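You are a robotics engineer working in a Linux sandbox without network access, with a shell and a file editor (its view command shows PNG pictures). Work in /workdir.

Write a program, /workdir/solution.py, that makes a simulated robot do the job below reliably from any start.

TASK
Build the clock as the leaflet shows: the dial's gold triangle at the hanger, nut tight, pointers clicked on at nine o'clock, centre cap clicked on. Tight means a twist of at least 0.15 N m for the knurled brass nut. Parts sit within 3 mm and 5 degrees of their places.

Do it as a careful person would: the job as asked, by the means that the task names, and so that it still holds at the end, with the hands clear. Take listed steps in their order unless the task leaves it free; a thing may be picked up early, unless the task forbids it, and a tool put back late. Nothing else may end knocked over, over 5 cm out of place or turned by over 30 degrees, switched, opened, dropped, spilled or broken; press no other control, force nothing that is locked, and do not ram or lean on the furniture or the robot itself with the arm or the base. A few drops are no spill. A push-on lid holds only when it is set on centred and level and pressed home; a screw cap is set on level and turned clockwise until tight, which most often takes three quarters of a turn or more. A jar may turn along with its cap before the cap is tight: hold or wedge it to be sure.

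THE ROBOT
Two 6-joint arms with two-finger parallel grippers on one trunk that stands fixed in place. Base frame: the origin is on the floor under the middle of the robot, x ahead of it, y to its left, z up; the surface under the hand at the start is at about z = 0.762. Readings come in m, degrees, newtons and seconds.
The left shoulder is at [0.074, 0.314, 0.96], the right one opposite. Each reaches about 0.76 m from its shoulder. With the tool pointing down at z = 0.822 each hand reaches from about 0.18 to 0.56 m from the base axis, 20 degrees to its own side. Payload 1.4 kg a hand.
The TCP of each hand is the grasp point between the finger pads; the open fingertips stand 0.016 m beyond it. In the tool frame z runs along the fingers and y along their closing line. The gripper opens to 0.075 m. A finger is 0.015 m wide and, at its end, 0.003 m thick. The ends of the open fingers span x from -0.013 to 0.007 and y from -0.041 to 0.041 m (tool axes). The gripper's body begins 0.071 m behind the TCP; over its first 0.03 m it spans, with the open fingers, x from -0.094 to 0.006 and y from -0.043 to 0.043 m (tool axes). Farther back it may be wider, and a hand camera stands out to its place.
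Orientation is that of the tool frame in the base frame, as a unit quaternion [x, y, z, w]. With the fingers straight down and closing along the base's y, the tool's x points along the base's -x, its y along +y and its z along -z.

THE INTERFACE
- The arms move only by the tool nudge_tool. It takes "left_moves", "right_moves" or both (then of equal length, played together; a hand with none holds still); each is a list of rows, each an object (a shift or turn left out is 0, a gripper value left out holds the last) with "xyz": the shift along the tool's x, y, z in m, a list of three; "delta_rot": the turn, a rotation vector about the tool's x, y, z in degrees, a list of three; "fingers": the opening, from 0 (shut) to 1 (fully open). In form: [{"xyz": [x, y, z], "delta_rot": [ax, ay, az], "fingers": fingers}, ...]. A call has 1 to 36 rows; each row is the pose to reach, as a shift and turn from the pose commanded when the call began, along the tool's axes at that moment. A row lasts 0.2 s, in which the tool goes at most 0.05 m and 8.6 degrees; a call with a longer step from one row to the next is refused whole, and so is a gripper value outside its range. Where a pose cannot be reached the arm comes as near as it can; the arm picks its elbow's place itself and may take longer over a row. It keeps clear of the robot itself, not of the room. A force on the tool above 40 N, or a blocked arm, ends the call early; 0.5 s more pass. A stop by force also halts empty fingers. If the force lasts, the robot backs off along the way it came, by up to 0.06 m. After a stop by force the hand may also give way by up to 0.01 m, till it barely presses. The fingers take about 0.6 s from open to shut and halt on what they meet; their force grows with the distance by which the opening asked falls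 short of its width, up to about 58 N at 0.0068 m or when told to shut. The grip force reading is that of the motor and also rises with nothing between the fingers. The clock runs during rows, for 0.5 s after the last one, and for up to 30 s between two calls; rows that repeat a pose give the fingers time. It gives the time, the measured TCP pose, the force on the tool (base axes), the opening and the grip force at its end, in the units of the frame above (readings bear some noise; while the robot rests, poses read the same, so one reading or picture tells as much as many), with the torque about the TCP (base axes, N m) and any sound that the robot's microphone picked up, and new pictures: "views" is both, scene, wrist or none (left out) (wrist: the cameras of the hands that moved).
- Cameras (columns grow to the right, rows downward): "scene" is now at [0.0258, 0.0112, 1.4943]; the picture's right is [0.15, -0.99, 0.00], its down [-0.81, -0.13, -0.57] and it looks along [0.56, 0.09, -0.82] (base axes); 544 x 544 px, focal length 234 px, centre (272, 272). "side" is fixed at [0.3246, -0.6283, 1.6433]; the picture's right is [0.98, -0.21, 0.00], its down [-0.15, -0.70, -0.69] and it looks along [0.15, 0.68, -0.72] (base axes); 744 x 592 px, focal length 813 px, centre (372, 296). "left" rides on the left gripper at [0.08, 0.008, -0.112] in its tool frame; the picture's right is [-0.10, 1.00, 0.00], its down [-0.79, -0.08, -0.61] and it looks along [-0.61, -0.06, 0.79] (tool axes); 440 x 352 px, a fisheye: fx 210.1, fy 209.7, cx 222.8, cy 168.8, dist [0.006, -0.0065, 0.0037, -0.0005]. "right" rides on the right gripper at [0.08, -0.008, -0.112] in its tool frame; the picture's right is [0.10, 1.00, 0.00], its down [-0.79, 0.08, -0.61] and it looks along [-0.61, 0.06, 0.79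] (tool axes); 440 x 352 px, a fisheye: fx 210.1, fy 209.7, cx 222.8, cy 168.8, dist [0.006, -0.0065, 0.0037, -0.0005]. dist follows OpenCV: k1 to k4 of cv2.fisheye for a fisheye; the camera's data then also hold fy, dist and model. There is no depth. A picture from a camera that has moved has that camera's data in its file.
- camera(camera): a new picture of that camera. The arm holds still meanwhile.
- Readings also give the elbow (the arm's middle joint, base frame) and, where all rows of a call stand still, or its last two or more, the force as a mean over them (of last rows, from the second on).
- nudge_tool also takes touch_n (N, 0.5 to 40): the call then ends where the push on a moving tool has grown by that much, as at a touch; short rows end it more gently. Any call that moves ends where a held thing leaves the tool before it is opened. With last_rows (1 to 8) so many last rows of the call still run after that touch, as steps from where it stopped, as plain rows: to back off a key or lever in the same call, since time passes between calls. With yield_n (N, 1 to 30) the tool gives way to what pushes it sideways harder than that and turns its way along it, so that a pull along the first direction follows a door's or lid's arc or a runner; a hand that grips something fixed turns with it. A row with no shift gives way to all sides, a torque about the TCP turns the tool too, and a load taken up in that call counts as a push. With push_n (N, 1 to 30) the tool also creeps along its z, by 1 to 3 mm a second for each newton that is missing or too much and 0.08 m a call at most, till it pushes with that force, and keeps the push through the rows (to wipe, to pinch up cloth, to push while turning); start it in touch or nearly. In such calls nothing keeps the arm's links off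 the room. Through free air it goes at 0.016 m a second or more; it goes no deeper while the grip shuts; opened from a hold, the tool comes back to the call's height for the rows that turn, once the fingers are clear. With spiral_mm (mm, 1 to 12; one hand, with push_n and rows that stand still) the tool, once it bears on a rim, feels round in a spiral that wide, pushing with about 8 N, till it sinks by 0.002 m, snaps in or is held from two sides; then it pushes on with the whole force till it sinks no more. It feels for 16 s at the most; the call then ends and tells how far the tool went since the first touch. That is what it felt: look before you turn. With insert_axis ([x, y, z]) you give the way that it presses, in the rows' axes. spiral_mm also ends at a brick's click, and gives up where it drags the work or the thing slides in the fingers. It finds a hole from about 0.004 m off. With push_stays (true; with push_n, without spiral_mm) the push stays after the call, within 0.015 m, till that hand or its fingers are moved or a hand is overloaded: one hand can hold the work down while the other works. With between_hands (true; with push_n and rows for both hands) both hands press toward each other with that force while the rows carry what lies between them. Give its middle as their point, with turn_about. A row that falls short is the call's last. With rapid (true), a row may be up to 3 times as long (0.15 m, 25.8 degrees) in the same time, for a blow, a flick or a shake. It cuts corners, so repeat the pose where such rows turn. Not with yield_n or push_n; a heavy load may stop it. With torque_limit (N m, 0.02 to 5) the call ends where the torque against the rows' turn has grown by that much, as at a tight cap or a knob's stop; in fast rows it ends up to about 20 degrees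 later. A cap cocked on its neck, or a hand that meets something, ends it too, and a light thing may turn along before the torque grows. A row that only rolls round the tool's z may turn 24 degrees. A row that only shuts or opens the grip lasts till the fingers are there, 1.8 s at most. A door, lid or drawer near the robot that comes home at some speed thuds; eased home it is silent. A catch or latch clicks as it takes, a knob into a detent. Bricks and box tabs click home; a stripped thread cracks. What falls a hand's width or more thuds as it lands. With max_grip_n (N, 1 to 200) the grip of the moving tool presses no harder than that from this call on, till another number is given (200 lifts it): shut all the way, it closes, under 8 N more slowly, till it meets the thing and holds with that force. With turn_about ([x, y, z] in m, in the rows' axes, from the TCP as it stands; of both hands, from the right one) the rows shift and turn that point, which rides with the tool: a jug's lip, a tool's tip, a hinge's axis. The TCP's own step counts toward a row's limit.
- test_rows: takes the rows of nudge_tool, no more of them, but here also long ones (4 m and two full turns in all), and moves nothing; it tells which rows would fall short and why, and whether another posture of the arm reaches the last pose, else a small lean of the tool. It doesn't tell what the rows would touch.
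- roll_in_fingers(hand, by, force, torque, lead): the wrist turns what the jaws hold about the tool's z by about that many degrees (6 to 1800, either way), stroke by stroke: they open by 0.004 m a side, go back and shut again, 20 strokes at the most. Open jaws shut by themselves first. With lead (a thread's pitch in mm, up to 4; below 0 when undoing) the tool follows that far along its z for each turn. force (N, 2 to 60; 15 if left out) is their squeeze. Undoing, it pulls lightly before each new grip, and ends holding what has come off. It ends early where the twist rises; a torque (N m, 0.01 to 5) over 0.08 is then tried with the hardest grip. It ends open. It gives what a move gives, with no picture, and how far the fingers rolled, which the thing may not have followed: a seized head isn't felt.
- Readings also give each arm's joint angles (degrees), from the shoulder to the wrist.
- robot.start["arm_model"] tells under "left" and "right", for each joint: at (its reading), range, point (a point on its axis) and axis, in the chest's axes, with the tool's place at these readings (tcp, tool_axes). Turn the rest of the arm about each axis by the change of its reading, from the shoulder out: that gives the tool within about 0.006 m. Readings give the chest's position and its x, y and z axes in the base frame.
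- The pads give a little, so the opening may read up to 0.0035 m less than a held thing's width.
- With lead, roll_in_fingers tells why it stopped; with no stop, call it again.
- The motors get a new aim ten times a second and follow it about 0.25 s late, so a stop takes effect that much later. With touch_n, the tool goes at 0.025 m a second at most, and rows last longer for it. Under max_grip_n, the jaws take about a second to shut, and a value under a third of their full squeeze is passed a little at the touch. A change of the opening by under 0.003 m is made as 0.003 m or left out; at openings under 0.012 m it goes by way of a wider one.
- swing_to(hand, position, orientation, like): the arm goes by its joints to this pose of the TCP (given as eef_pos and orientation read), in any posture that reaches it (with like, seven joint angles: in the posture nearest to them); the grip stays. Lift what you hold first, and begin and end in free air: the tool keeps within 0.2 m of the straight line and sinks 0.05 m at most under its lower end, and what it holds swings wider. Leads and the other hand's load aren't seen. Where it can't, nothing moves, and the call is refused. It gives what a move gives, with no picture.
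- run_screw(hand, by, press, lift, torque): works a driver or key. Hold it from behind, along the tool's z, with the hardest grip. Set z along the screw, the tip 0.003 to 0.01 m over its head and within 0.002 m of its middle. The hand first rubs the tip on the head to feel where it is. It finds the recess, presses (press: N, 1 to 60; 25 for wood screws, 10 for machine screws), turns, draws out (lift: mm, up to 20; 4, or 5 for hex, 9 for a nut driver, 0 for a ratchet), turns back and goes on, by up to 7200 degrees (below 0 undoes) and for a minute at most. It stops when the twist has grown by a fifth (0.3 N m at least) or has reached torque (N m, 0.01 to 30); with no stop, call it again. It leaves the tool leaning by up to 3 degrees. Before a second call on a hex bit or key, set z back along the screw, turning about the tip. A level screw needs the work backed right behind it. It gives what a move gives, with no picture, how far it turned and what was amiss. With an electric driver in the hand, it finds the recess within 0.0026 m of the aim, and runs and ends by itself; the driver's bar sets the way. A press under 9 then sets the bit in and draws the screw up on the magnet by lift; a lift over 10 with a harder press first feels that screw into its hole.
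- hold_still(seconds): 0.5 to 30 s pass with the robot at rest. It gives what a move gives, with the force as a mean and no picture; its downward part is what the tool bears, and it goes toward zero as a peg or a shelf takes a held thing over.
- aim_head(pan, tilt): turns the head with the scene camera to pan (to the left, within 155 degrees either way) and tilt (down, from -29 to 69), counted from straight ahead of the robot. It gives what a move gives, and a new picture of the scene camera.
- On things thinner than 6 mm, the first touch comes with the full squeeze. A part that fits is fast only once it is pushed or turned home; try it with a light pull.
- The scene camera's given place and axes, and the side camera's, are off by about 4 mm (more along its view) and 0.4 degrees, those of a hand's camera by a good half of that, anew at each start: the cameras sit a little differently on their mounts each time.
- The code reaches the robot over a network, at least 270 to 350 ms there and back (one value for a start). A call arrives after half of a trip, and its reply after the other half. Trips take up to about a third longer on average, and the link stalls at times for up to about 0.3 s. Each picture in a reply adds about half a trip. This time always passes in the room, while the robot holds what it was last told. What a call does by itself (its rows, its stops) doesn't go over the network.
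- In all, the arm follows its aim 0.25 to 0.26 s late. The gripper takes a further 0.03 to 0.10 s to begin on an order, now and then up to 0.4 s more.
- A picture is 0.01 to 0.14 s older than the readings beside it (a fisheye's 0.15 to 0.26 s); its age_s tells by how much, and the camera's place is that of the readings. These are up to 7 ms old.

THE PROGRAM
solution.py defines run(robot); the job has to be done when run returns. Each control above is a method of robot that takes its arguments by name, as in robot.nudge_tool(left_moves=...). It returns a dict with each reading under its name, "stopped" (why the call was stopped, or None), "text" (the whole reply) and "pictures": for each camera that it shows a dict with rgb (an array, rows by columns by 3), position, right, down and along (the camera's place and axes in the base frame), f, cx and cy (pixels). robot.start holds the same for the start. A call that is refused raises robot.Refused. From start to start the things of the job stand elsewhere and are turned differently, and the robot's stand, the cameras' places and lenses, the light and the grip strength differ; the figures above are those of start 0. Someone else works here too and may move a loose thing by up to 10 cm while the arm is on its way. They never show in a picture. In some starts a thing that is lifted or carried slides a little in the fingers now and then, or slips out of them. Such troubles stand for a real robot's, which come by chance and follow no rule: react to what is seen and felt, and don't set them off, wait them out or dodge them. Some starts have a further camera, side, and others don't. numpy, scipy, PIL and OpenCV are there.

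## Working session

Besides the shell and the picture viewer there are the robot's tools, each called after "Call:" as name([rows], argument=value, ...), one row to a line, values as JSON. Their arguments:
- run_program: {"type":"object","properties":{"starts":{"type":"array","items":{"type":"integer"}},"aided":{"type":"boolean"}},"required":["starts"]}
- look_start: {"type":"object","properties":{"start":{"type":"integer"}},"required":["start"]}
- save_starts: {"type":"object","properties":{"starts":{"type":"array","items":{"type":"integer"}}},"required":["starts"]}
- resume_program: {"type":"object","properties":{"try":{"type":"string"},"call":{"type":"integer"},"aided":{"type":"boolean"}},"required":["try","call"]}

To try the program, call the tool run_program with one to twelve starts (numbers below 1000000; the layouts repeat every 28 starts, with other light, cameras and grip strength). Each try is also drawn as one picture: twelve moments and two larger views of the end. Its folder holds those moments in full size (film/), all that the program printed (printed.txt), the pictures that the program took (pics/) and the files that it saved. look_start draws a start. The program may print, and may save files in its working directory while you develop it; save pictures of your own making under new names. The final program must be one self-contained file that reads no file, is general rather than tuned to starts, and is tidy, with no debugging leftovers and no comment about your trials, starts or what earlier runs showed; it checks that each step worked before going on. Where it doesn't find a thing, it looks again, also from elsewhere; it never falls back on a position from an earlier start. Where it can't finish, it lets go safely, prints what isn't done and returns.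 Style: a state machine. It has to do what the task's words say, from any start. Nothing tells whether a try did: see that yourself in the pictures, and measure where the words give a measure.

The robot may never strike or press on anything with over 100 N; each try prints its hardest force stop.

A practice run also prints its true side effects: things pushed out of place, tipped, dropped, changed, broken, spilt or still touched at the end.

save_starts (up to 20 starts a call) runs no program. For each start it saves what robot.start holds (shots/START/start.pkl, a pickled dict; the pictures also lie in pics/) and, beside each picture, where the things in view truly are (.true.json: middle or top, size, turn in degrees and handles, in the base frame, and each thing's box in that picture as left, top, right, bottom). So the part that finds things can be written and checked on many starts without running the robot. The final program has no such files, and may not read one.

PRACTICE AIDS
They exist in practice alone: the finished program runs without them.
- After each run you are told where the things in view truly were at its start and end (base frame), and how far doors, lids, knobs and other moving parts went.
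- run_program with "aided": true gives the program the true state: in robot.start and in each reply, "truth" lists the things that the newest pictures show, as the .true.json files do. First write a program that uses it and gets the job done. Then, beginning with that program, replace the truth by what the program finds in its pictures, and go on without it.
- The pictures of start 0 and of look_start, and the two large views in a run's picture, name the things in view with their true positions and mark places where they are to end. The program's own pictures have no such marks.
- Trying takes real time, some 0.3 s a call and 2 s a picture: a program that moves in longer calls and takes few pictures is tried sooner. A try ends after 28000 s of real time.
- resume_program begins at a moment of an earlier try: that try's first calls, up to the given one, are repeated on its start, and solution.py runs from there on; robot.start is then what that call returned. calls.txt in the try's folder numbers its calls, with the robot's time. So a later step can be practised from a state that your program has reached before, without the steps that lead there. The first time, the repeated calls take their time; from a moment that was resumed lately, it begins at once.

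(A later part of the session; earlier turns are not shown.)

View /workdir/v/a.png

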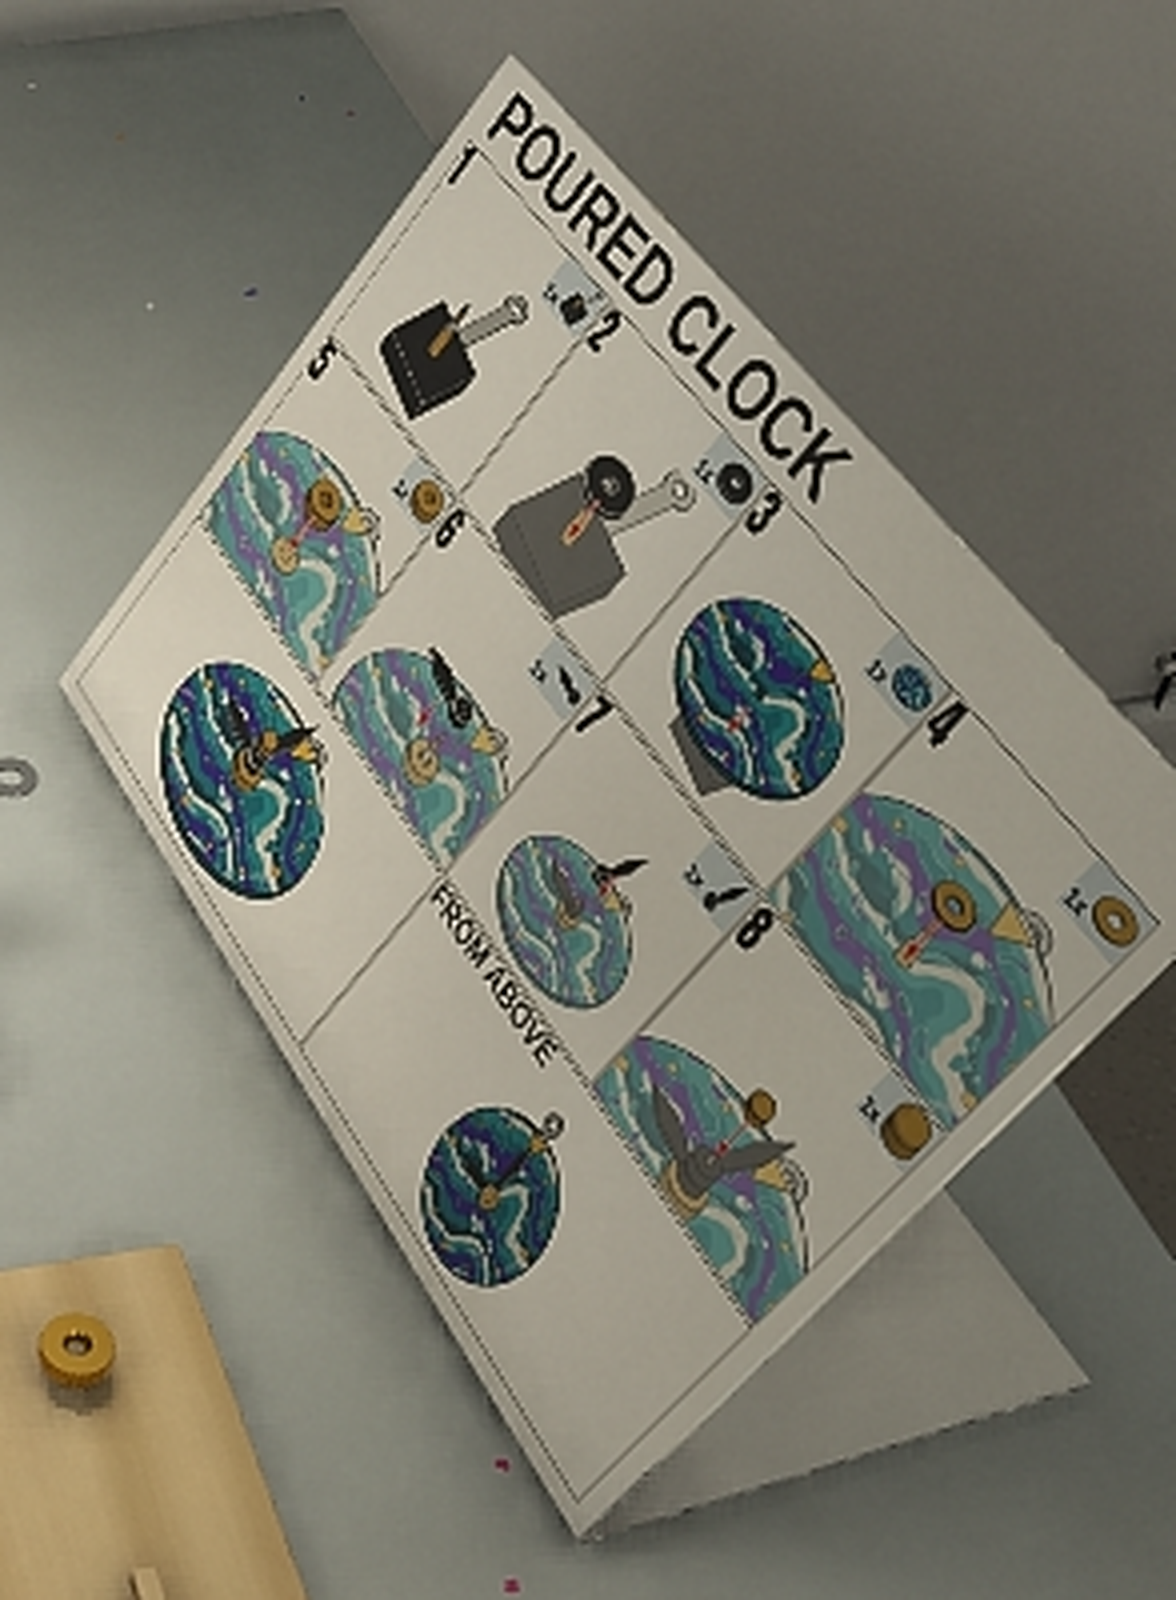

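View /workdir/v/b.png

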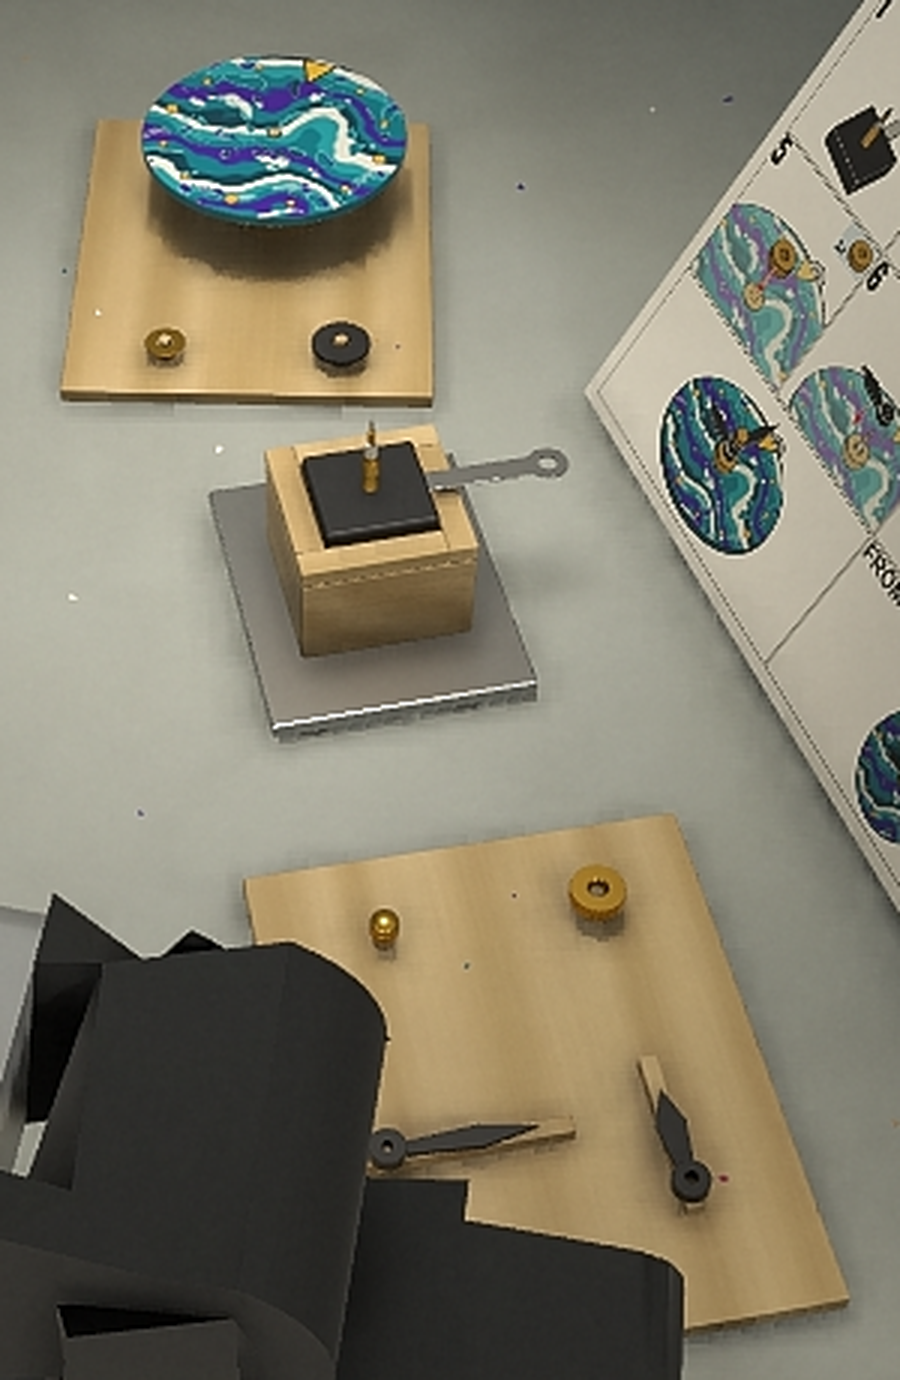

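View /workdir/v/c.png

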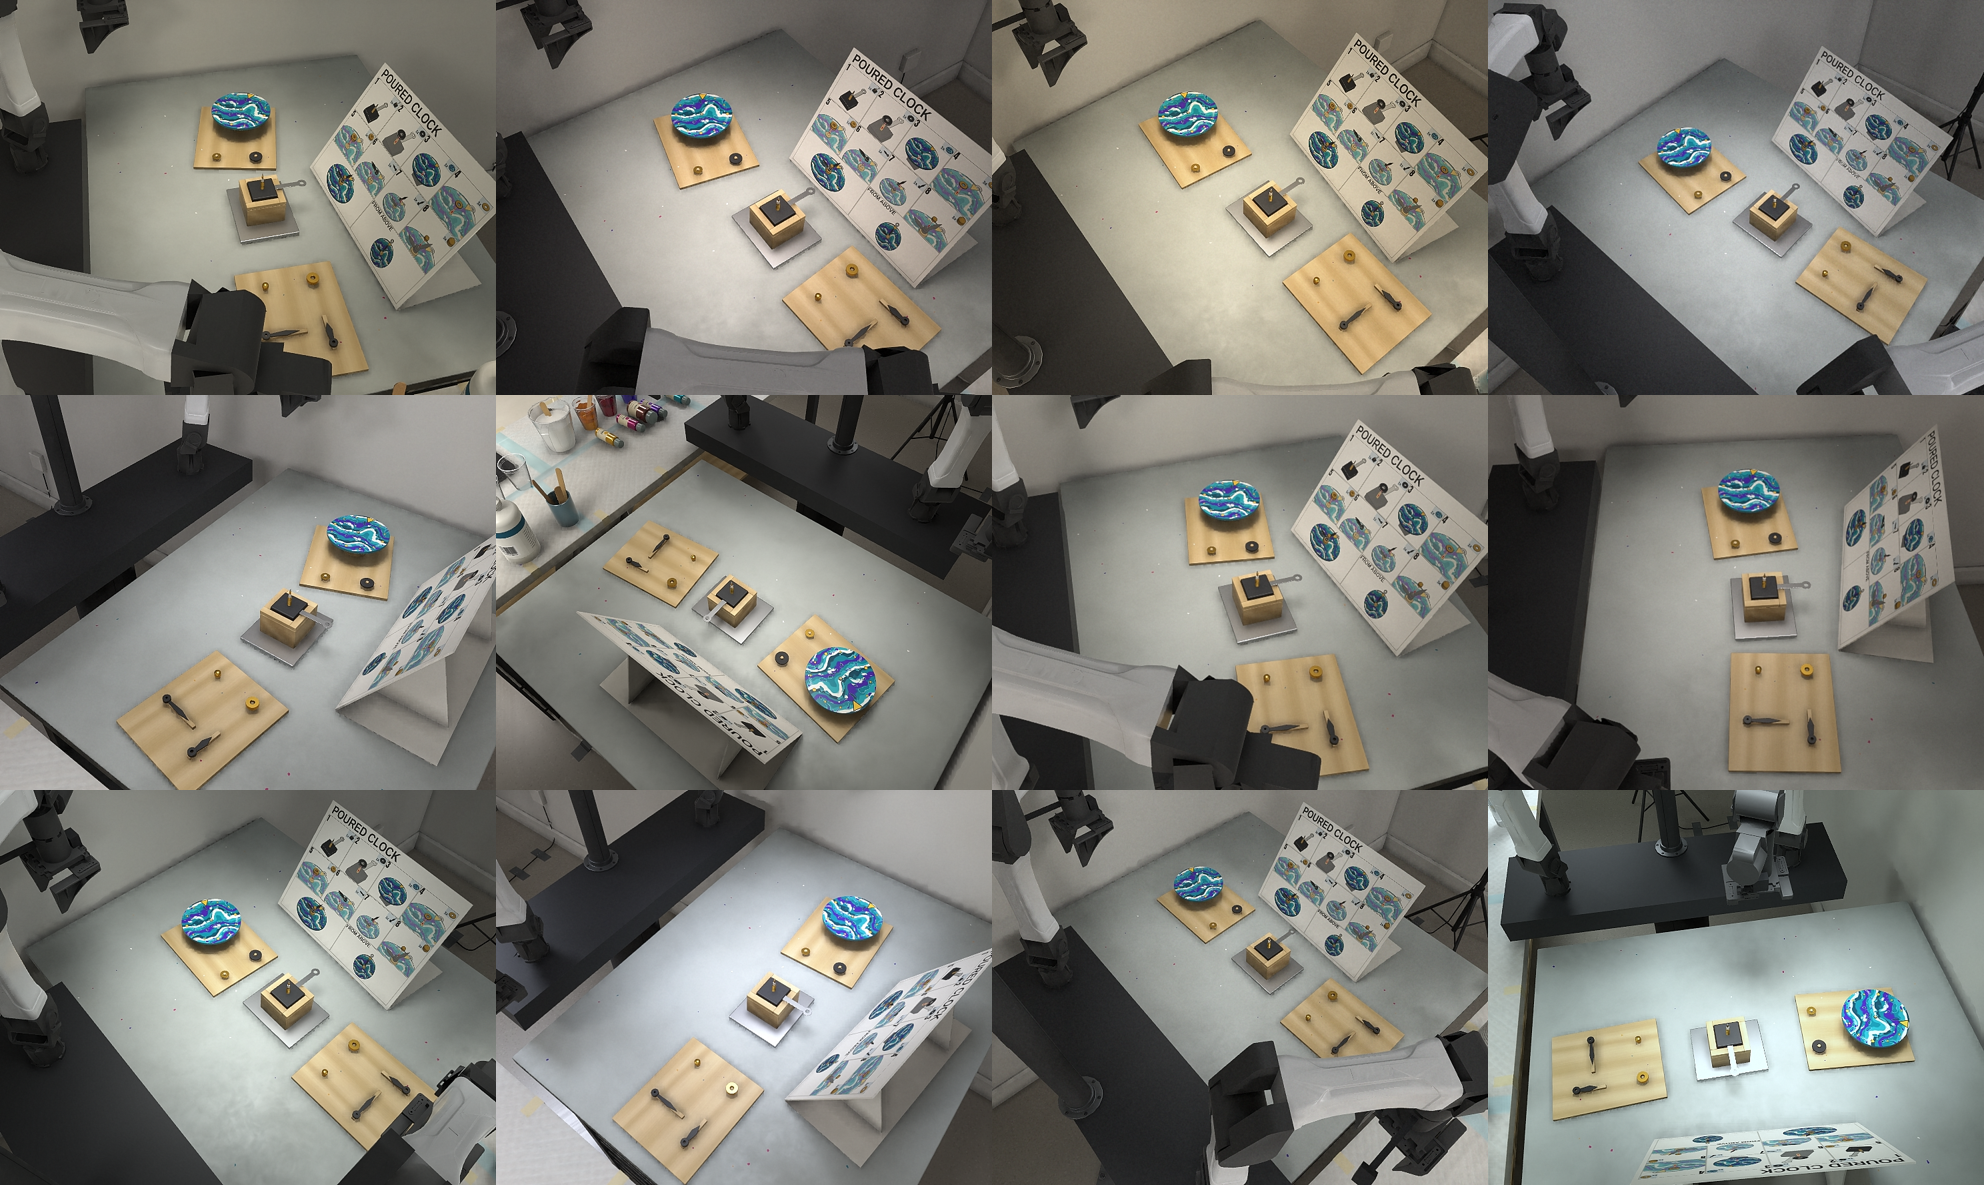

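```bash
cd /workdir; python3 -c "
import json,pickle
for i in range(28):
    for c in ['side','scene','left','right']:
        j=json.load(open(f'/workdir/shots/{i}/pics/000_{c}.true.json'))
        for t in j['things']:
            if t['name'] in ('clock movement','hands board'): print(i,c,t)
        if set(j)-{'time_s','things'}: print(j.keys())
"
python3 -c "
from PIL import Image
ims=[Image.open(f'shots/{i}/pics/000_scene.png') for i in range(12)]
W=Image.new('RGB',(544*4,544*3))
for i,m in enumerate(ims): W.paste(m,((i%4)*544,(i//4)*544))
W.save('v/c.png')
"
```

```text
8 side {'name': 'hands board', 'centre': [0.525, -0.138, 0.751], 'size': [0.24, 0.2, 0.022], 'yaw': -88.0, 'tilt': 0, 'foot_top_z': [0.74, 0.762], 'box': [437, 348, 657, 542]}
8 scene {'name': 'hands board', 'centre': [0.525, -0.138, 0.751], 'size': [0.24, 0.2, 0.022], 'yaw': -88.0, 'tilt': 0, 'foot_top_z': [0.74, 0.762], 'box': [303, 248, 371, 302]}
8 left {'name': 'hands board', 'centre': [0.525, -0.138, 0.751], 'size': [0.24, 0.2, 0.022], 'yaw': -88.0, 'tilt': 0, 'foot_top_z': [0.74, 0.762], 'box': [9, 170, 76, 221]}
8 right {'name': 'hands board', 'centre': [0.525, -0.138, 0.751], 'size': [0.24, 0.2, 0.022], 'yaw': -88.0, 'tilt': 0, 'foot_top_z': [0.74, 0.762], 'box': [233, 123, 388, 231]}
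11 side {'name': 'clock movement', 'centre': [0.565, 0.06, 0.831], 'size': [0.056, 0.126, 0.058], 'yaw': -90.0, 'tilt': 0, 'foot_top_z': [0.802, 0.86], 'box': [338, 347, 382, 429]}
11 scene {'name': 'clock movement', 'centre': [0.565, 0.06, 0.831], 'size': [0.056, 0.126, 0.058], 'yaw': -90.0, 'tilt': 0, 'foot_top_z': [0.802, 0.86], 'box': [260, 241, 275, 267]}
11 left {'name': 'clock movement', 'centre': [0.565, 0.06, 0.831], 'size': [0.056, 0.126, 0.058], 'yaw': -90.0, 'tilt': 0, 'foot_top_z': [0.802, 0.86], 'box': [178, 185, 210, 227]}
11 right {'name': 'clock movement', 'centre': [0.565, 0.06, 0.831], 'size': [0.056, 0.126, 0.058], 'yaw': -90.0, 'tilt': 0, 'foot_top_z': [0.802, 0.86], 'box': [367, 200, 396, 229]}
13 side {'name': 'clock movement', 'centre': [0.565, 0.06, 0.831], 'size': [0.056, 0.126, 0.058], 'yaw': -90.0, 'tilt': 0, 'foot_top_z': [0.802, 0.86], 'box': [395, 251, 486, 293]}
13 scene {'name': 'clock movement', 'centre': [0.565, 0.06, 0.831], 'size': [0.056, 0.126, 0.058], 'yaw': -90.0, 'tilt': 0, 'foot_top_z': [0.802, 0.86], 'box': [270, 256, 290, 289]}
13 left {'name': 'clock movement', 'centre': [0.565, 0.06, 0.831], 'size': [0.056, 0.126, 0.058], 'yaw': -90.0, 'tilt': 0, 'foot_top_z': [0.802, 0.86], 'box': [188, 180, 218, 219]}
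13 right {'name': 'clock movement', 'centre': [0.565, 0.06, 0.831], 'size': [0.056, 0.126, 0.058], 'yaw': -90.0, 'tilt': 0, 'foot_top_z': [0.802, 0.86], 'box': [376, 197, 404, 226]}
26 side {'name': 'clock movement', 'centre': [0.565, 0.06, 0.831], 'size': [0.056, 0.126, 0.058], 'yaw': -90.0, 'tilt': 0, 'foot_top_z': [0.802, 0.86], 'box': [391, 275, 483, 324]}
26 scene {'name': 'clock movement', 'centre': [0.565, 0.06, 0.831], 'size': [0.056, 0.126, 0.058], 'yaw': -90.0, 'tilt': 0, 'foot_top_z': [0.802, 0.86], 'box': [275, 275, 296, 309]}
26 left {'name': 'clock movement', 'centre': [0.565, 0.06, 0.831], 'size': [0.056, 0.126, 0.058], 'yaw': -90.0, 'tilt': 0, 'foot_top_z': [0.802, 0.86], 'box': [176, 179, 206, 217]}
26 right {'name': 'clock movement', 'centre': [0.565, 0.06, 0.831], 'size': [0.056, 0.126, 0.058], 'yaw': -90.0, 'tilt': 0, 'foot_top_z': [0.802, 0.86], 'box': [371, 199, 399, 230]}
```

Call:
look_start(start=11)

```text
clock: 0.0
left_eef_pos: [0.3051, 0.1456, 1.0205]
left_orientation: [0.006, 1.0, 0.003, 0.011]
left_force: [-0.3, -0.1, -0.6]
left_ft_torque: [-0.05, -0.04, 0.03]
left_gripper_width: 0.0749
left_grip_force: 0.0
left_joint angles: [28.6, 12.1, 0.0, 81.7, 85.2, 90.9, 27.9]
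left_elbow: [0.126, 0.2639, 1.2181]
right_eef_pos: [0.2732, -0.4493, 1.0156]
right_orientation: [0.008, 1.0, -0.007, -0.009]
right_force: [0.8, 0.2, 0.6]
right_ft_torque: [0.0, 0.0, -0.01]
right_gripper_width: 0.0749
right_grip_force: 0.2
right_joint angles: [-29.5, 6.5, 0.0, 89.8, 84.2, 91.2, -28.7]
right_elbow: [0.1032, -0.324, 1.2219]
chest position: [0.0, 0.0, 0.96]
chest axes: [[1.0, 0.0, 0.0], [0.0, 1.0, 0.0], [0.0, 0.0, 1.0]]
head pan, tilt: [4.6, 56.6]
pictures: runs/003_start11/pics/000_scene.png, runs/003_start11/pics/000_right.png, runs/003_start11/pics/000_left.png, runs/003_start11/pics/000_side.png
```

View /workdir/v/c.png

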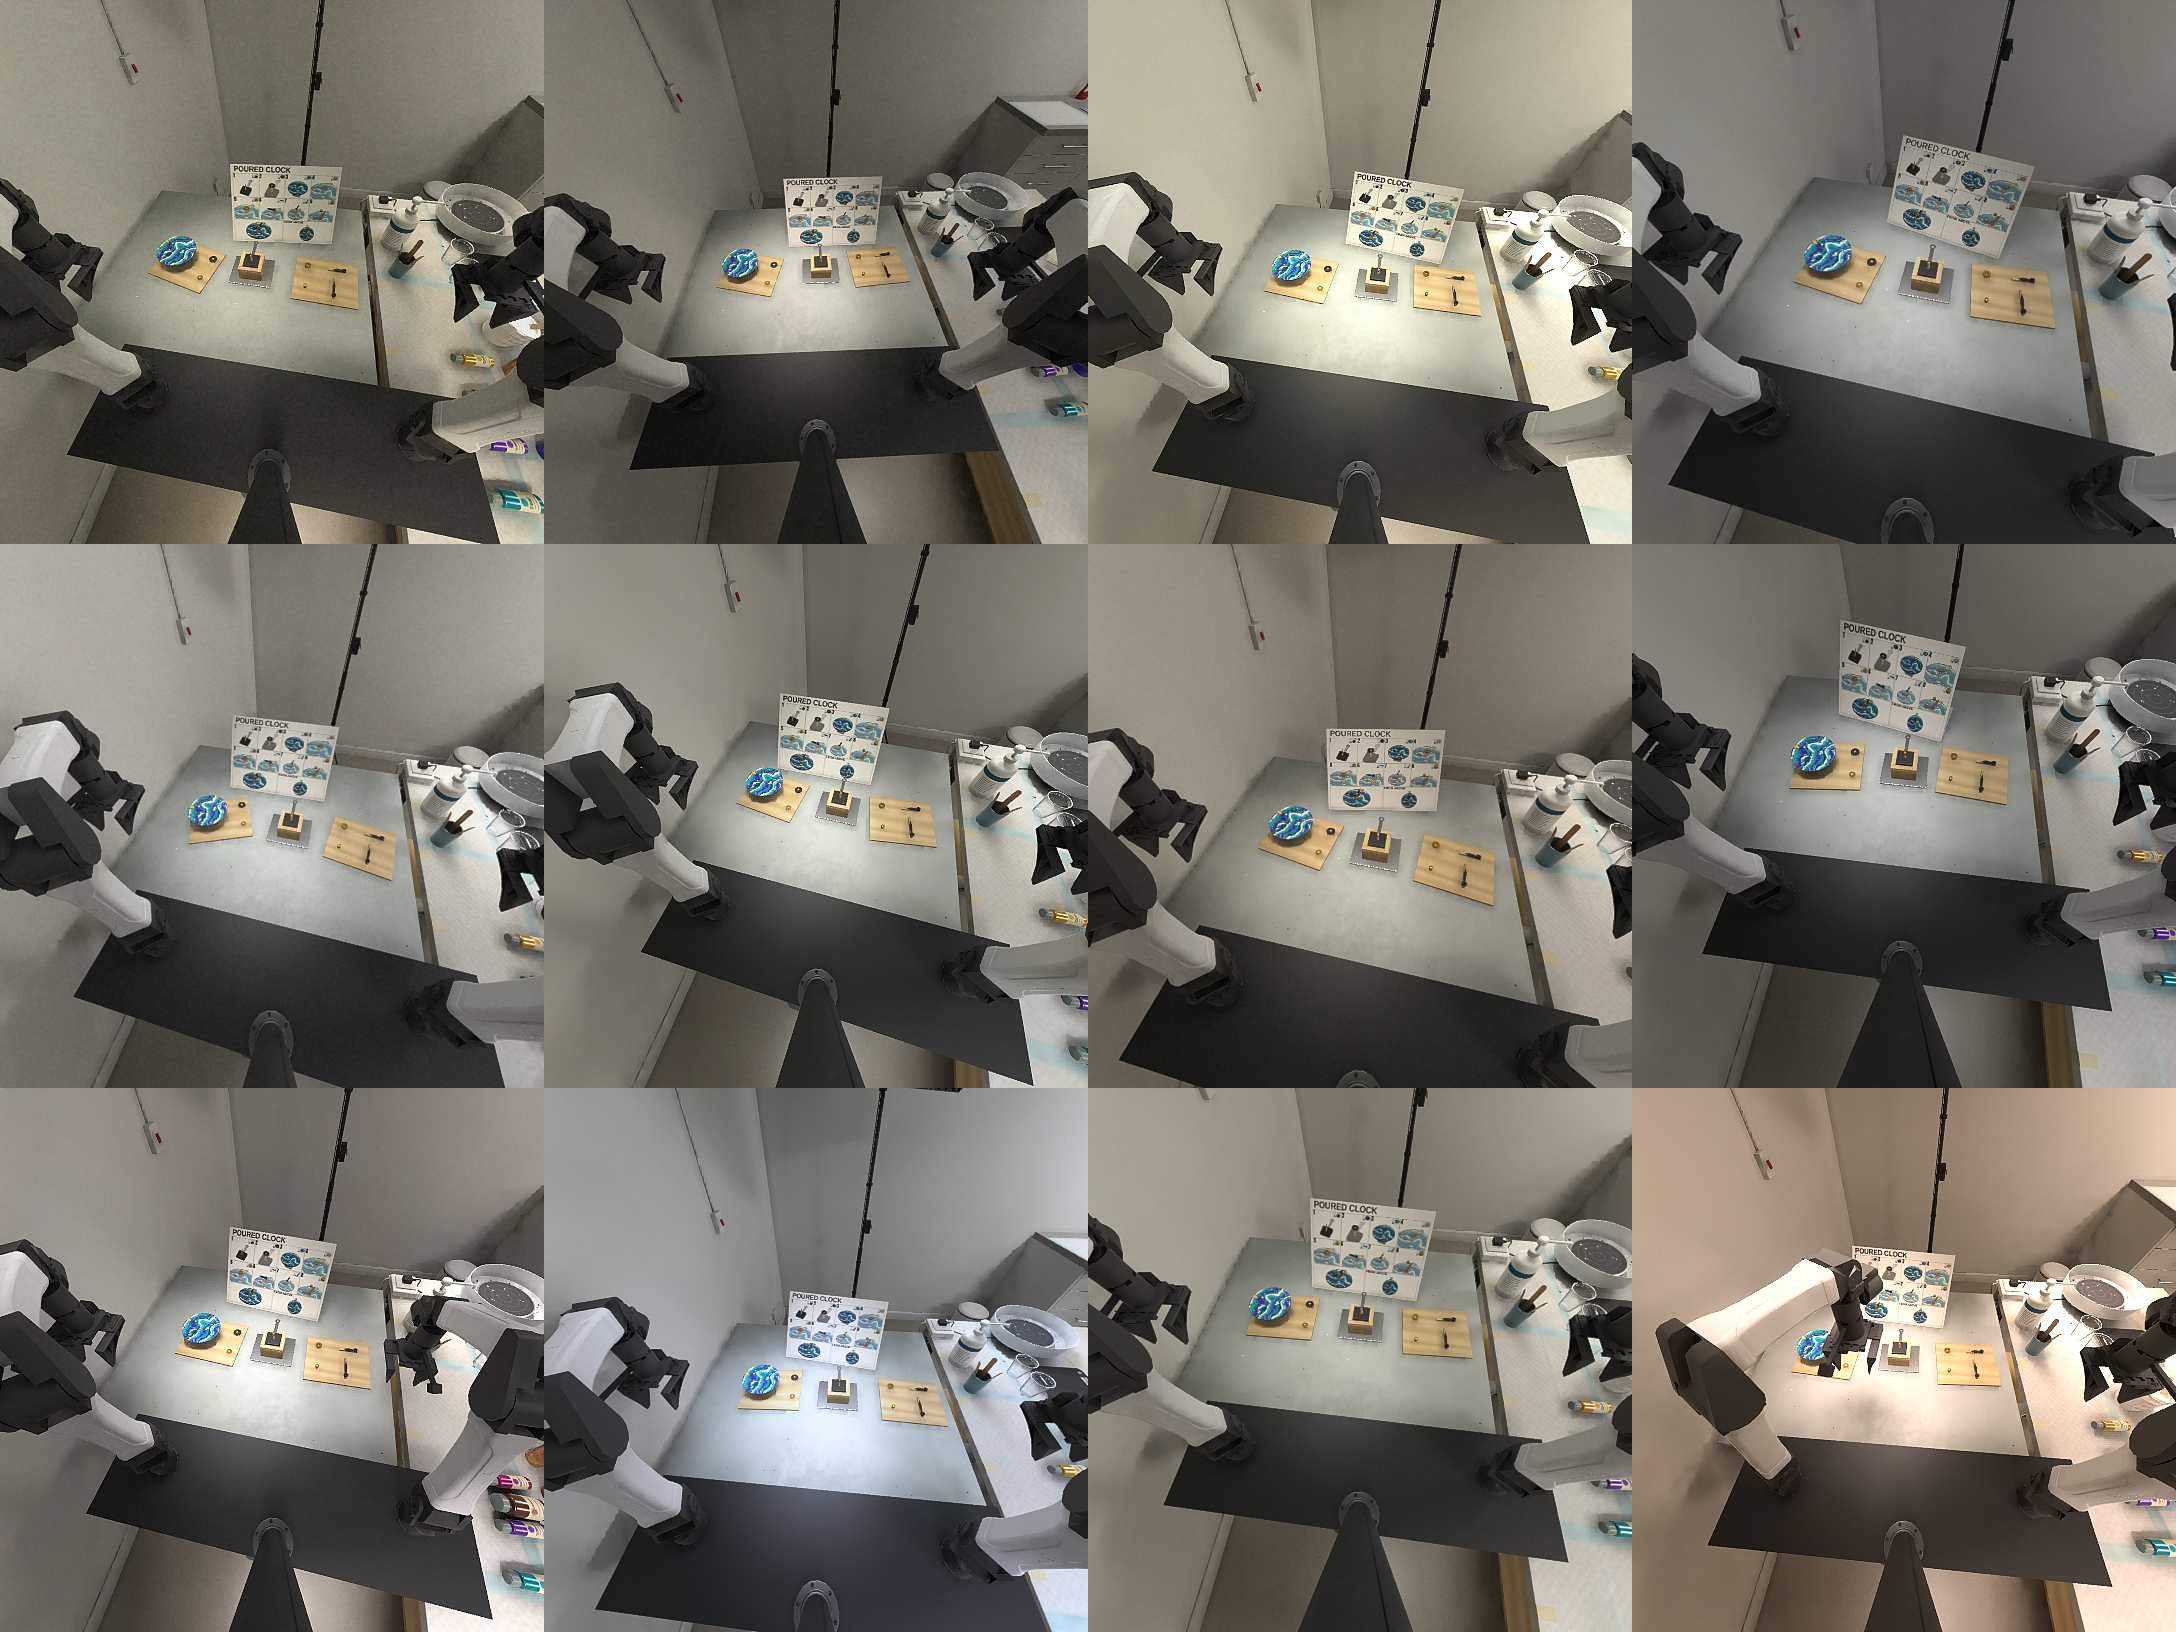

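View /workdir/runs/003_start11/pics/000_side.png

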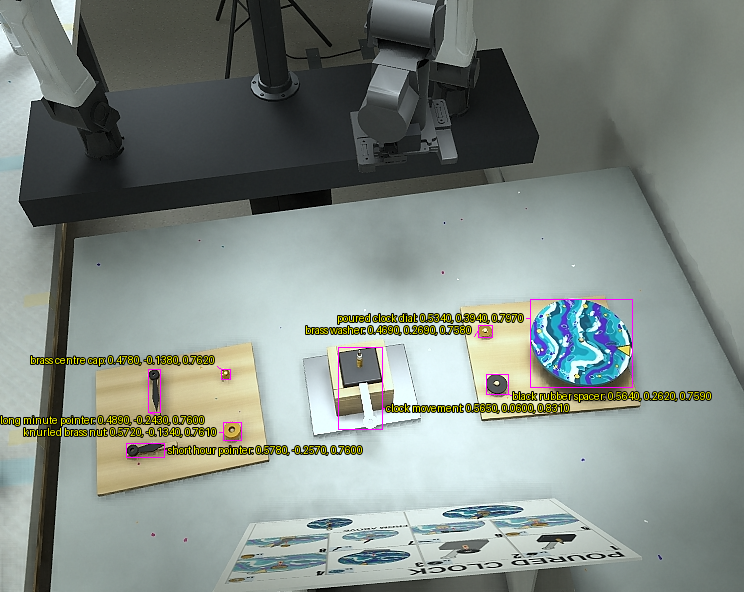

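```bash
cd /workdir; python3 -c "
import pickle
for i in range(28):
    d=pickle.load(open(f'shots/{i}/start.pkl','rb'))
    P=d['pictures']
    print(i,'scene',P['scene']['f'],P['scene']['rgb'].shape,'side',P['side']['position'],P['side']['f'],'L',P['left']['f'],P['left']['cx'],P['left']['cy'],P['left']['rgb'].shape,'R',P['right']['f'],P['right']['cx'])
"
```

```text
0 scene 233.8 (544, 544, 3) side [ 0.3246 -0.6283  1.6433] 813.3 L 210.1 222.8 168.8 (352, 440, 3) R 210.1 222.8
1 scene 202.7 (544, 544, 3) side [ 0.1307 -0.5154  1.7059] 772.6 L 210.1 222.8 168.8 (352, 440, 3) R 210.1 222.8
2 scene 229.4 (544, 544, 3) side [ 0.1072 -0.4295  1.74  ] 756.4 L 210.1 222.8 168.8 (352, 440, 3) R 210.1 222.8
3 scene 282.5 (544, 544, 3) side [-0.0269 -0.3162  1.7134] 691.3 L 210.1 222.8 168.8 (352, 440, 3) R 210.1 222.8
4 scene 229.5 (544, 544, 3) side [ 0.9236 -0.6018  1.5545] 790.1 L 210.1 222.8 168.8 (352, 440, 3) R 210.1 222.8
5 scene 224.4 (544, 544, 3) side [0.9571 0.4421 1.6704] 653.5 L 210.1 222.8 168.8 (352, 440, 3) R 210.1 222.8
6 scene 261.5 (544, 544, 3) side [ 0.2967 -0.6506  1.6418] 813.3 L 210.1 222.8 168.8 (352, 440, 3) R 210.1 222.8
7 scene 249.2 (544, 544, 3) side [ 0.428  -0.6102  1.7007] 813.3 L 210.1 222.8 168.8 (352, 440, 3) R 210.1 222.8
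8 scene 229.3 (544, 544, 3) side [ 0.0854 -0.2711  1.706 ] 716.3 L 210.1 222.8 168.8 (352, 440, 3) R 210.1 222.8
9 scene 216.0 (544, 544, 3) side [ 0.8501 -0.5659  1.6842] 725.5 L 210.1 222.8 168.8 (352, 440, 3) R 210.1 222.8
10 scene 239.0 (544, 544, 3) side [ 0.0064 -0.4319  1.6969] 634.2 L 210.1 222.8 168.8 (352, 440, 3) R 210.1 222.8
11 scene 217.7 (544, 544, 3) side [ 1.0441 -0.0111  1.7483] 740.9 L 210.1 222.8 168.8 (352, 440, 3) R 210.1 222.8
12 scene 209.9 (544, 544, 3) side [ 0.3289 -0.7917  1.458 ] 813.3 L 210.1 222.8 168.8 (352, 440, 3) R 210.1 222.8
13 scene 281.1 (544, 544, 3) side [ 0.571  -0.6877  1.629 ] 768.9 L 210.1 222.8 168.8 (352, 440, 3) R 210.1 222.8
14 scene 219.0 (544, 544, 3) side [ 0.5528 -0.6558  1.6666] 730.3 L 210.1 222.8 168.8 (352, 440, 3) R 210.1 222.8
15 scene 220.6 (544, 544, 3) side [ 0.1686 -0.5018  1.7239] 813.3 L 210.1 222.8 168.8 (352, 440, 3) R 210.1 222.8
16 scene 265.4 (544, 544, 3) side [ 0.4625 -0.6791  1.6145] 794.7 L 210.1 222.8 168.8 (352, 440, 3) R 210.1 222.8
17 scene 267.1 (544, 544, 3) side [ 0.1666 -0.4964  1.7225] 593.8 L 210.1 222.8 168.8 (352, 440, 3) R 210.1 222.8
18 scene 229.9 (544, 544, 3) side [ 0.9969 -0.4249  1.6469] 766.9 L 210.1 222.8 168.8 (352, 440, 3) R 210.1 222.8
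19 scene 241.3 (544, 544, 3) side [1.2414 0.3278 1.4775] 718.3 L 210.1 222.8 168.8 (352, 440, 3) R 210.1 222.8
20 scene 236.6 (544, 544, 3) side [1.1038 0.2179 1.6554] 766.0 L 210.1 222.8 168.8 (352, 440, 3) R 210.1 222.8
21 scene 239.6 (544, 544, 3) side [-0.0174 -0.3954  1.7291] 666.1 L 210.1 222.8 168.8 (352, 440, 3) R 210.1 222.8
22 scene 273.6 (544, 544, 3) side [ 0.9197 -0.4093  1.6699] 791.1 L 210.1 222.8 168.8 (352, 440, 3) R 210.1 222.8
23 scene 222.9 (544, 544, 3) side [0.1415 0.4795 1.7424] 712.0 L 210.1 222.8 168.8 (352, 440, 3) R 210.1 222.8
24 scene 205.3 (544, 544, 3) side [1.1485 0.3429 1.5064] 660.3 L 210.1 222.8 168.8 (352, 440, 3) R 210.1 222.8
25 scene 257.2 (544, 544, 3) side [ 0.9019 -0.617   1.5441] 813.3 L 210.1 222.8 168.8 (352, 440, 3) R 210.1 222.8
26 scene 276.4 (544, 544, 3) side [ 0.8034 -0.6752  1.5456] 761.7 L 210.1 222.8 168.8 (352, 440, 3) R 210.1 222.8
27 scene 230.8 (544, 544, 3) side [ 0.4337 -0.7874  1.4988] 803.2 L 210.1 222.8 168.8 (352, 440, 3) R 210.1 222.8
```

```bash
cd /workdir; cat > solution.py <<'EOF'
import numpy as np, os, sys, pickle, time
from scipy.spatial.transform import Rotation as Rot

LOG=[]
def pose(r,h): return np.array(r[h+'_eef_pos']), Rot.from_quat(r[h+'_orientation']).as_matrix()
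def down(yaw=0,pitch=0):
    return Rot.from_euler('z',yaw,degrees=True).as_matrix()@Rot.from_euler('y',pitch,degrees=True).as_matrix()@np.diag([-1.,1,-1])
def rows(r,h,p,R,step=0.03,fingers=None):
    p0,R0=pose(r,h)
    d=R0.T@(np.array(p)-p0); rv=Rot.from_matrix(R0.T@R).as_rotvec(degrees=True)
    n=int(max(1,np.ceil(np.linalg.norm(d)/step),np.ceil(np.linalg.norm(rv)/7)))
    out=[dict(xyz=list(d*(i+1)/n),delta_rot=list(rv*(i+1)/n)) for i in range(n)]
    if fingers is not None:
        for o in out: o['fingers']=fingers
    return out
def run(robot):
    print(os.getcwd(), os.listdir('.'), os.path.exists('/workdir/shots'), os.cpu_count())
    print([a for a in dir(robot) if not a.startswith('_')])
    r=robot.start
    print(r.get('truth'))
    def go(h,p,R,views='wrist',n=2,**k):
        nonlocal r
        for i in range(n):
            r=robot.nudge_tool(**{h+'_moves':rows(r,h,p,R,**k)},views=views if i==n-1 else 'none')
            p1,R1=pose(r,h)
            print(h,'t',r['clock'],'err mm',np.round((p1-p)*1e3,1),'rot',np.round(Rot.from_matrix(R1@R.T).as_rotvec(degrees=True),2),r['stopped'],r[h+'_force'],r[h+'_joint angles'])
        LOG.append(r)
    go('left',[0.45,0.30,0.92],down())
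    print(r['text']); print(r.keys())
    go('left',[0.53,0.394,0.86],down())
    go('left',[0.50,0.394,0.825],down())
    go('left',[0.50,0.27,0.86],down())
    go('left',[0.564,0.262,0.80],down())
    go('left',[0.469,0.269,0.80],down())
    go('left',[0.469,0.269,0.80],down(),fingers=0.3)
    go('left',[0.469,0.269,0.80],down(),fingers=0.0)
    go('left',[0.45,0.2,0.93],down(),fingers=1)
    go('left',[0.53,0.06,0.90],down())
    go('left',[0.53,0.06,0.90],down(-30),views='both')
    go('left',[0.35,0.35,0.98],down())
    go('right',[0.45,-0.2,0.92],down())
    go('right',[0.572,-0.134,0.80],down())
    go('right',[0.578,-0.257,0.80],down())
    go('right',[0.478,-0.243,0.80],down())
    go('right',[0.478,-0.138,0.80],down())
    go('right',[0.45,-0.1,0.93],down())
    go('right',[0.53,0.06,0.90],down(),views='both')
    r=robot.camera(camera='side'); LOG.append(r)
    pickle.dump(LOG,open('log.pkl','wb'))
EOF
```

```text
(no output)
```

Call:
run_program(starts=[11], aided=true)

```text
start 11: the program ran to its end; ended at 58 s after 39 calls; force stops 0; side effects: none; picture: runs/004_start11/film.png
truly, at the start (base frame, m): black rubber spacer middle [0.564, 0.262, 0.759], turned -94.0 degrees; poured clock dial middle [0.534, 0.394, 0.797], turned -24.0 degrees; brass washer middle [0.469, 0.269, 0.758], turned -94.0 degrees; knurled brass nut middle [0.572, -0.134, 0.761], turned -87.0 degrees; short hour pointer middle [0.578, -0.257, 0.76], turned -87.0 degrees; long minute pointer middle [0.489, -0.243, 0.76], turned -87.0 degrees; brass centre cap middle [0.478, -0.138, 0.762], turned -87.0 degrees; gold bottle lid middle [0.293, -0.601, 0.778], turned to 0.0 degrees (shut 0.0, open 150.0); gold bottle cap middle [0.293, -0.611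, 0.778], turned 2.0 degrees; berry bottle lid middle [0.193, -0.605, 0.778], turned to 0.0 degrees (shut 0.0, open 150.0); berry bottle cap middle [0.194, -0.615, 0.778], turned 6.0 degrees; copper jar cap middle [0.14, -0.614, 0.787], turned 2.0 degrees; gold paint bottle middle [0.295, -0.655, 0.778], turned 2.0 degrees; clock movement middle [0.565, 0.06, 0.831], turned -90.0 degrees; berry paint bottle middle [0.199, -0.658, 0.778], turned 6.0 degrees; violet bottle lid middle [0.089, -0.605, 0.778], turned to 0.0 degrees (shut 0.0, open 150.0)
truly, at the end (base frame, m): black rubber spacer middle [0.564, 0.262, 0.759], turned -94.0 degrees; poured clock dial middle [0.534, 0.394, 0.797], turned -24.0 degrees; brass washer middle [0.469, 0.269, 0.758], turned -94.0 degrees; knurled brass nut middle [0.572, -0.134, 0.761], turned -87.0 degrees; short hour pointer middle [0.578, -0.257, 0.76], turned -87.0 degrees; long minute pointer middle [0.489, -0.243, 0.76], turned -87.0 degrees; brass centre cap middle [0.478, -0.138, 0.762], turned -87.0 degrees; clock movement middle [0.565, 0.06, 0.831], turned -90.0 degrees; hands board middle [0.526, -0.211, 0.751], turned -87.0 degrees; movement holder middle [0.53, 0.06, 0.775], turned -90.0 degrees; dial board middle [0.521, 0.355, 0.771], turned -94.0 degrees; clean stir stick middle [0.604, -0.461, 0.839], turned 171.0 degrees; clock leaflet middle [0.82, 0.079, 0.873], turned -95.0 degrees; clean stir stick middle [0.577, -0.493, 0.839], turned -69.0 degrees; stick pot middle [0.6, -0.485, 0.804], turned 0.0 degrees
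truly, parts that move: gold bottle lid turns from 0 (shut) to 150 (open) degrees: 0 at the start, 0 to 0 on the way, 0 at the end; berry bottle lid turns from 0 (shut) to 150 (open) degrees: 0 at the start, 0 to 0 on the way, 0 at the end; violet bottle lid turns from 0 (shut) to 150 (open) degrees: 0 at the start, 0 to 0 on the way, 0 at the end
 [-1.26 -4.36  0.11] None [-2.9, 0.6, -1.2] [17.7, 51.1, 0.0, 40.2, 84.1, 90.1, 17.9]
left t 29.9 err mm [-41.5  85.6  37.8] rot [-1.6  -5.39  0.57] None [-4.5, 0.4, -1.9] [18.1, 51.8, 0.0, 38.7, 83.8, 90.1, 18.7]
left t 31.1 err mm [-40.8  83.6  37.7] rot [-3.26 -5.01 30.32] None [-4.1, 1.2, -0.5] [18.3, 52.0, 0.0, 38.3, 83.8, 90.1, 18.6]
left t 32.2 err mm [-38.4  77.1  31.8] rot [-3.29 -5.12 29.63] None [-4.8, 2.0, -1.9] [19.0, 53.4, 0.0, 37.1, 83.5, 90.1, 18.6]
left t 35.2 err mm [ 3.   3.7 10.9] rot [1.49 3.44 0.23] None [2.1, 0.5, 1.1] [-8.2, 18.3, 0.0, 81.5, 83.3, 92.0, -7.9]
left t 36.3 err mm [-14.5   2.    1.6] rot [ 1.15  3.78 -1.03] None [2.0, -0.6, 0.7] [-8.3, 14.5, 0.0, 88.6, 80.5, 91.7, -9.3]
right t 39.5 err mm [-1.  -3.3  4.1] rot [-0.23 -0.69  1.26] None [-3.9, 0.6, -1.1] [12.8, 39.8, 0.0, 63.6, 76.0, 90.4, 11.5]
right t 40.5 err mm [ 2.2 -0.5  1.3] rot [-0.23 -0.69 -0.23] None [-3.4, -1.0, -1.3] [13.0, 40.8, 0.0, 62.4, 76.1, 90.3, 13.2]
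right t 42.4 err mm [-53.6 -29.3  53. ] rot [ 0.   -0.92 -0.46] None [-2.5, -0.8, 1.0] [15.3, 70.7, 0.0, 22.3, 86.1, 90.3, 15.7]
right t 43.5 err mm [-51.4 -28.5  57. ] rot [ 0.23 -1.49 -0.57] None [-1.1, -0.4, 0.3] [15.3, 71.4, 0.0, 19.9, 87.2, 90.2, 15.8]
right t 44.8 err mm [-56.6  87.3  50.7] rot [ 0.   -0.8  -1.26] None [-1.6, -0.8, 0.2] [14.4, 72.3, 0.0, 19.7, 87.3, 90.3, 15.7]
right t 45.9 err mm [-50.   73.2  37.5] rot [-0.11 -0.69 -1.95] None [-0.6, -0.3, -0.1] [12.7, 74.5, 0.0, 18.3, 86.6, 90.3, 14.7]
right t 47.5 err mm [-18.6  -1.4 -17.5] rot [-1.03  5.62 -0.11] None [2.1, 0.3, -0.4] [7.2, 55.0, 0.0, 70.7, 60.0, 90.3, 7.4]
right t 48.6 err mm [3.5 1.5 0.8] rot [ 0.34 -1.38  0.34] None [1.9, 0.0, 0.4] [7.1, 51.0, 0.0, 72.2, 55.3, 89.8, 6.7]
right t 50.4 err mm [15.4 -1.9 20.6] rot [ 1.95 -5.04  2.18] None [-3.9, -0.2, 0.4] [18.6, 54.2, 0.0, 61.2, 59.2, 89.7, 16.4]
right t 51.5 err mm [-1.3 -2.6 -2.5] rot [ 0.11  0.69 -0.57] None [-4.1, -1.9, -0.5] [18.9, 58.5, 0.0, 59.1, 63.0, 89.7, 19.5]
right t 53.5 err mm [  2.5   3.2 -32.5] rot [-0.69  2.29  0.34] None [-0.6, -0.4, -1.1] [24.9, 57.1, 0.0, 39.2, 86.1, 89.7, 24.6]
right t 54.8 err mm [ 1.4  1.9 11.2] rot [ 1.15 -1.95 -0.23] None [3.5, 1.9, 0.5] [24.8, 50.8, 0.0, 40.2, 86.8, 89.7, 25.0]
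right t 56.0 err mm [ -79.7 -158.6   40.4] rot [ 1.03 -1.6  -0.23] None [2.9, 1.0, 1.1] [24.8, 50.8, 0.0, 40.5, 86.9, 89.7, 25.1]
right t 57.2 err mm [ -81.3 -156.6   40.4] rot [ 1.03 -1.37 -0.69] None [0.5, 0.0, -0.6] [25.0, 50.9, 0.0, 40.3, 87.2, 89.7, 25.7]
```

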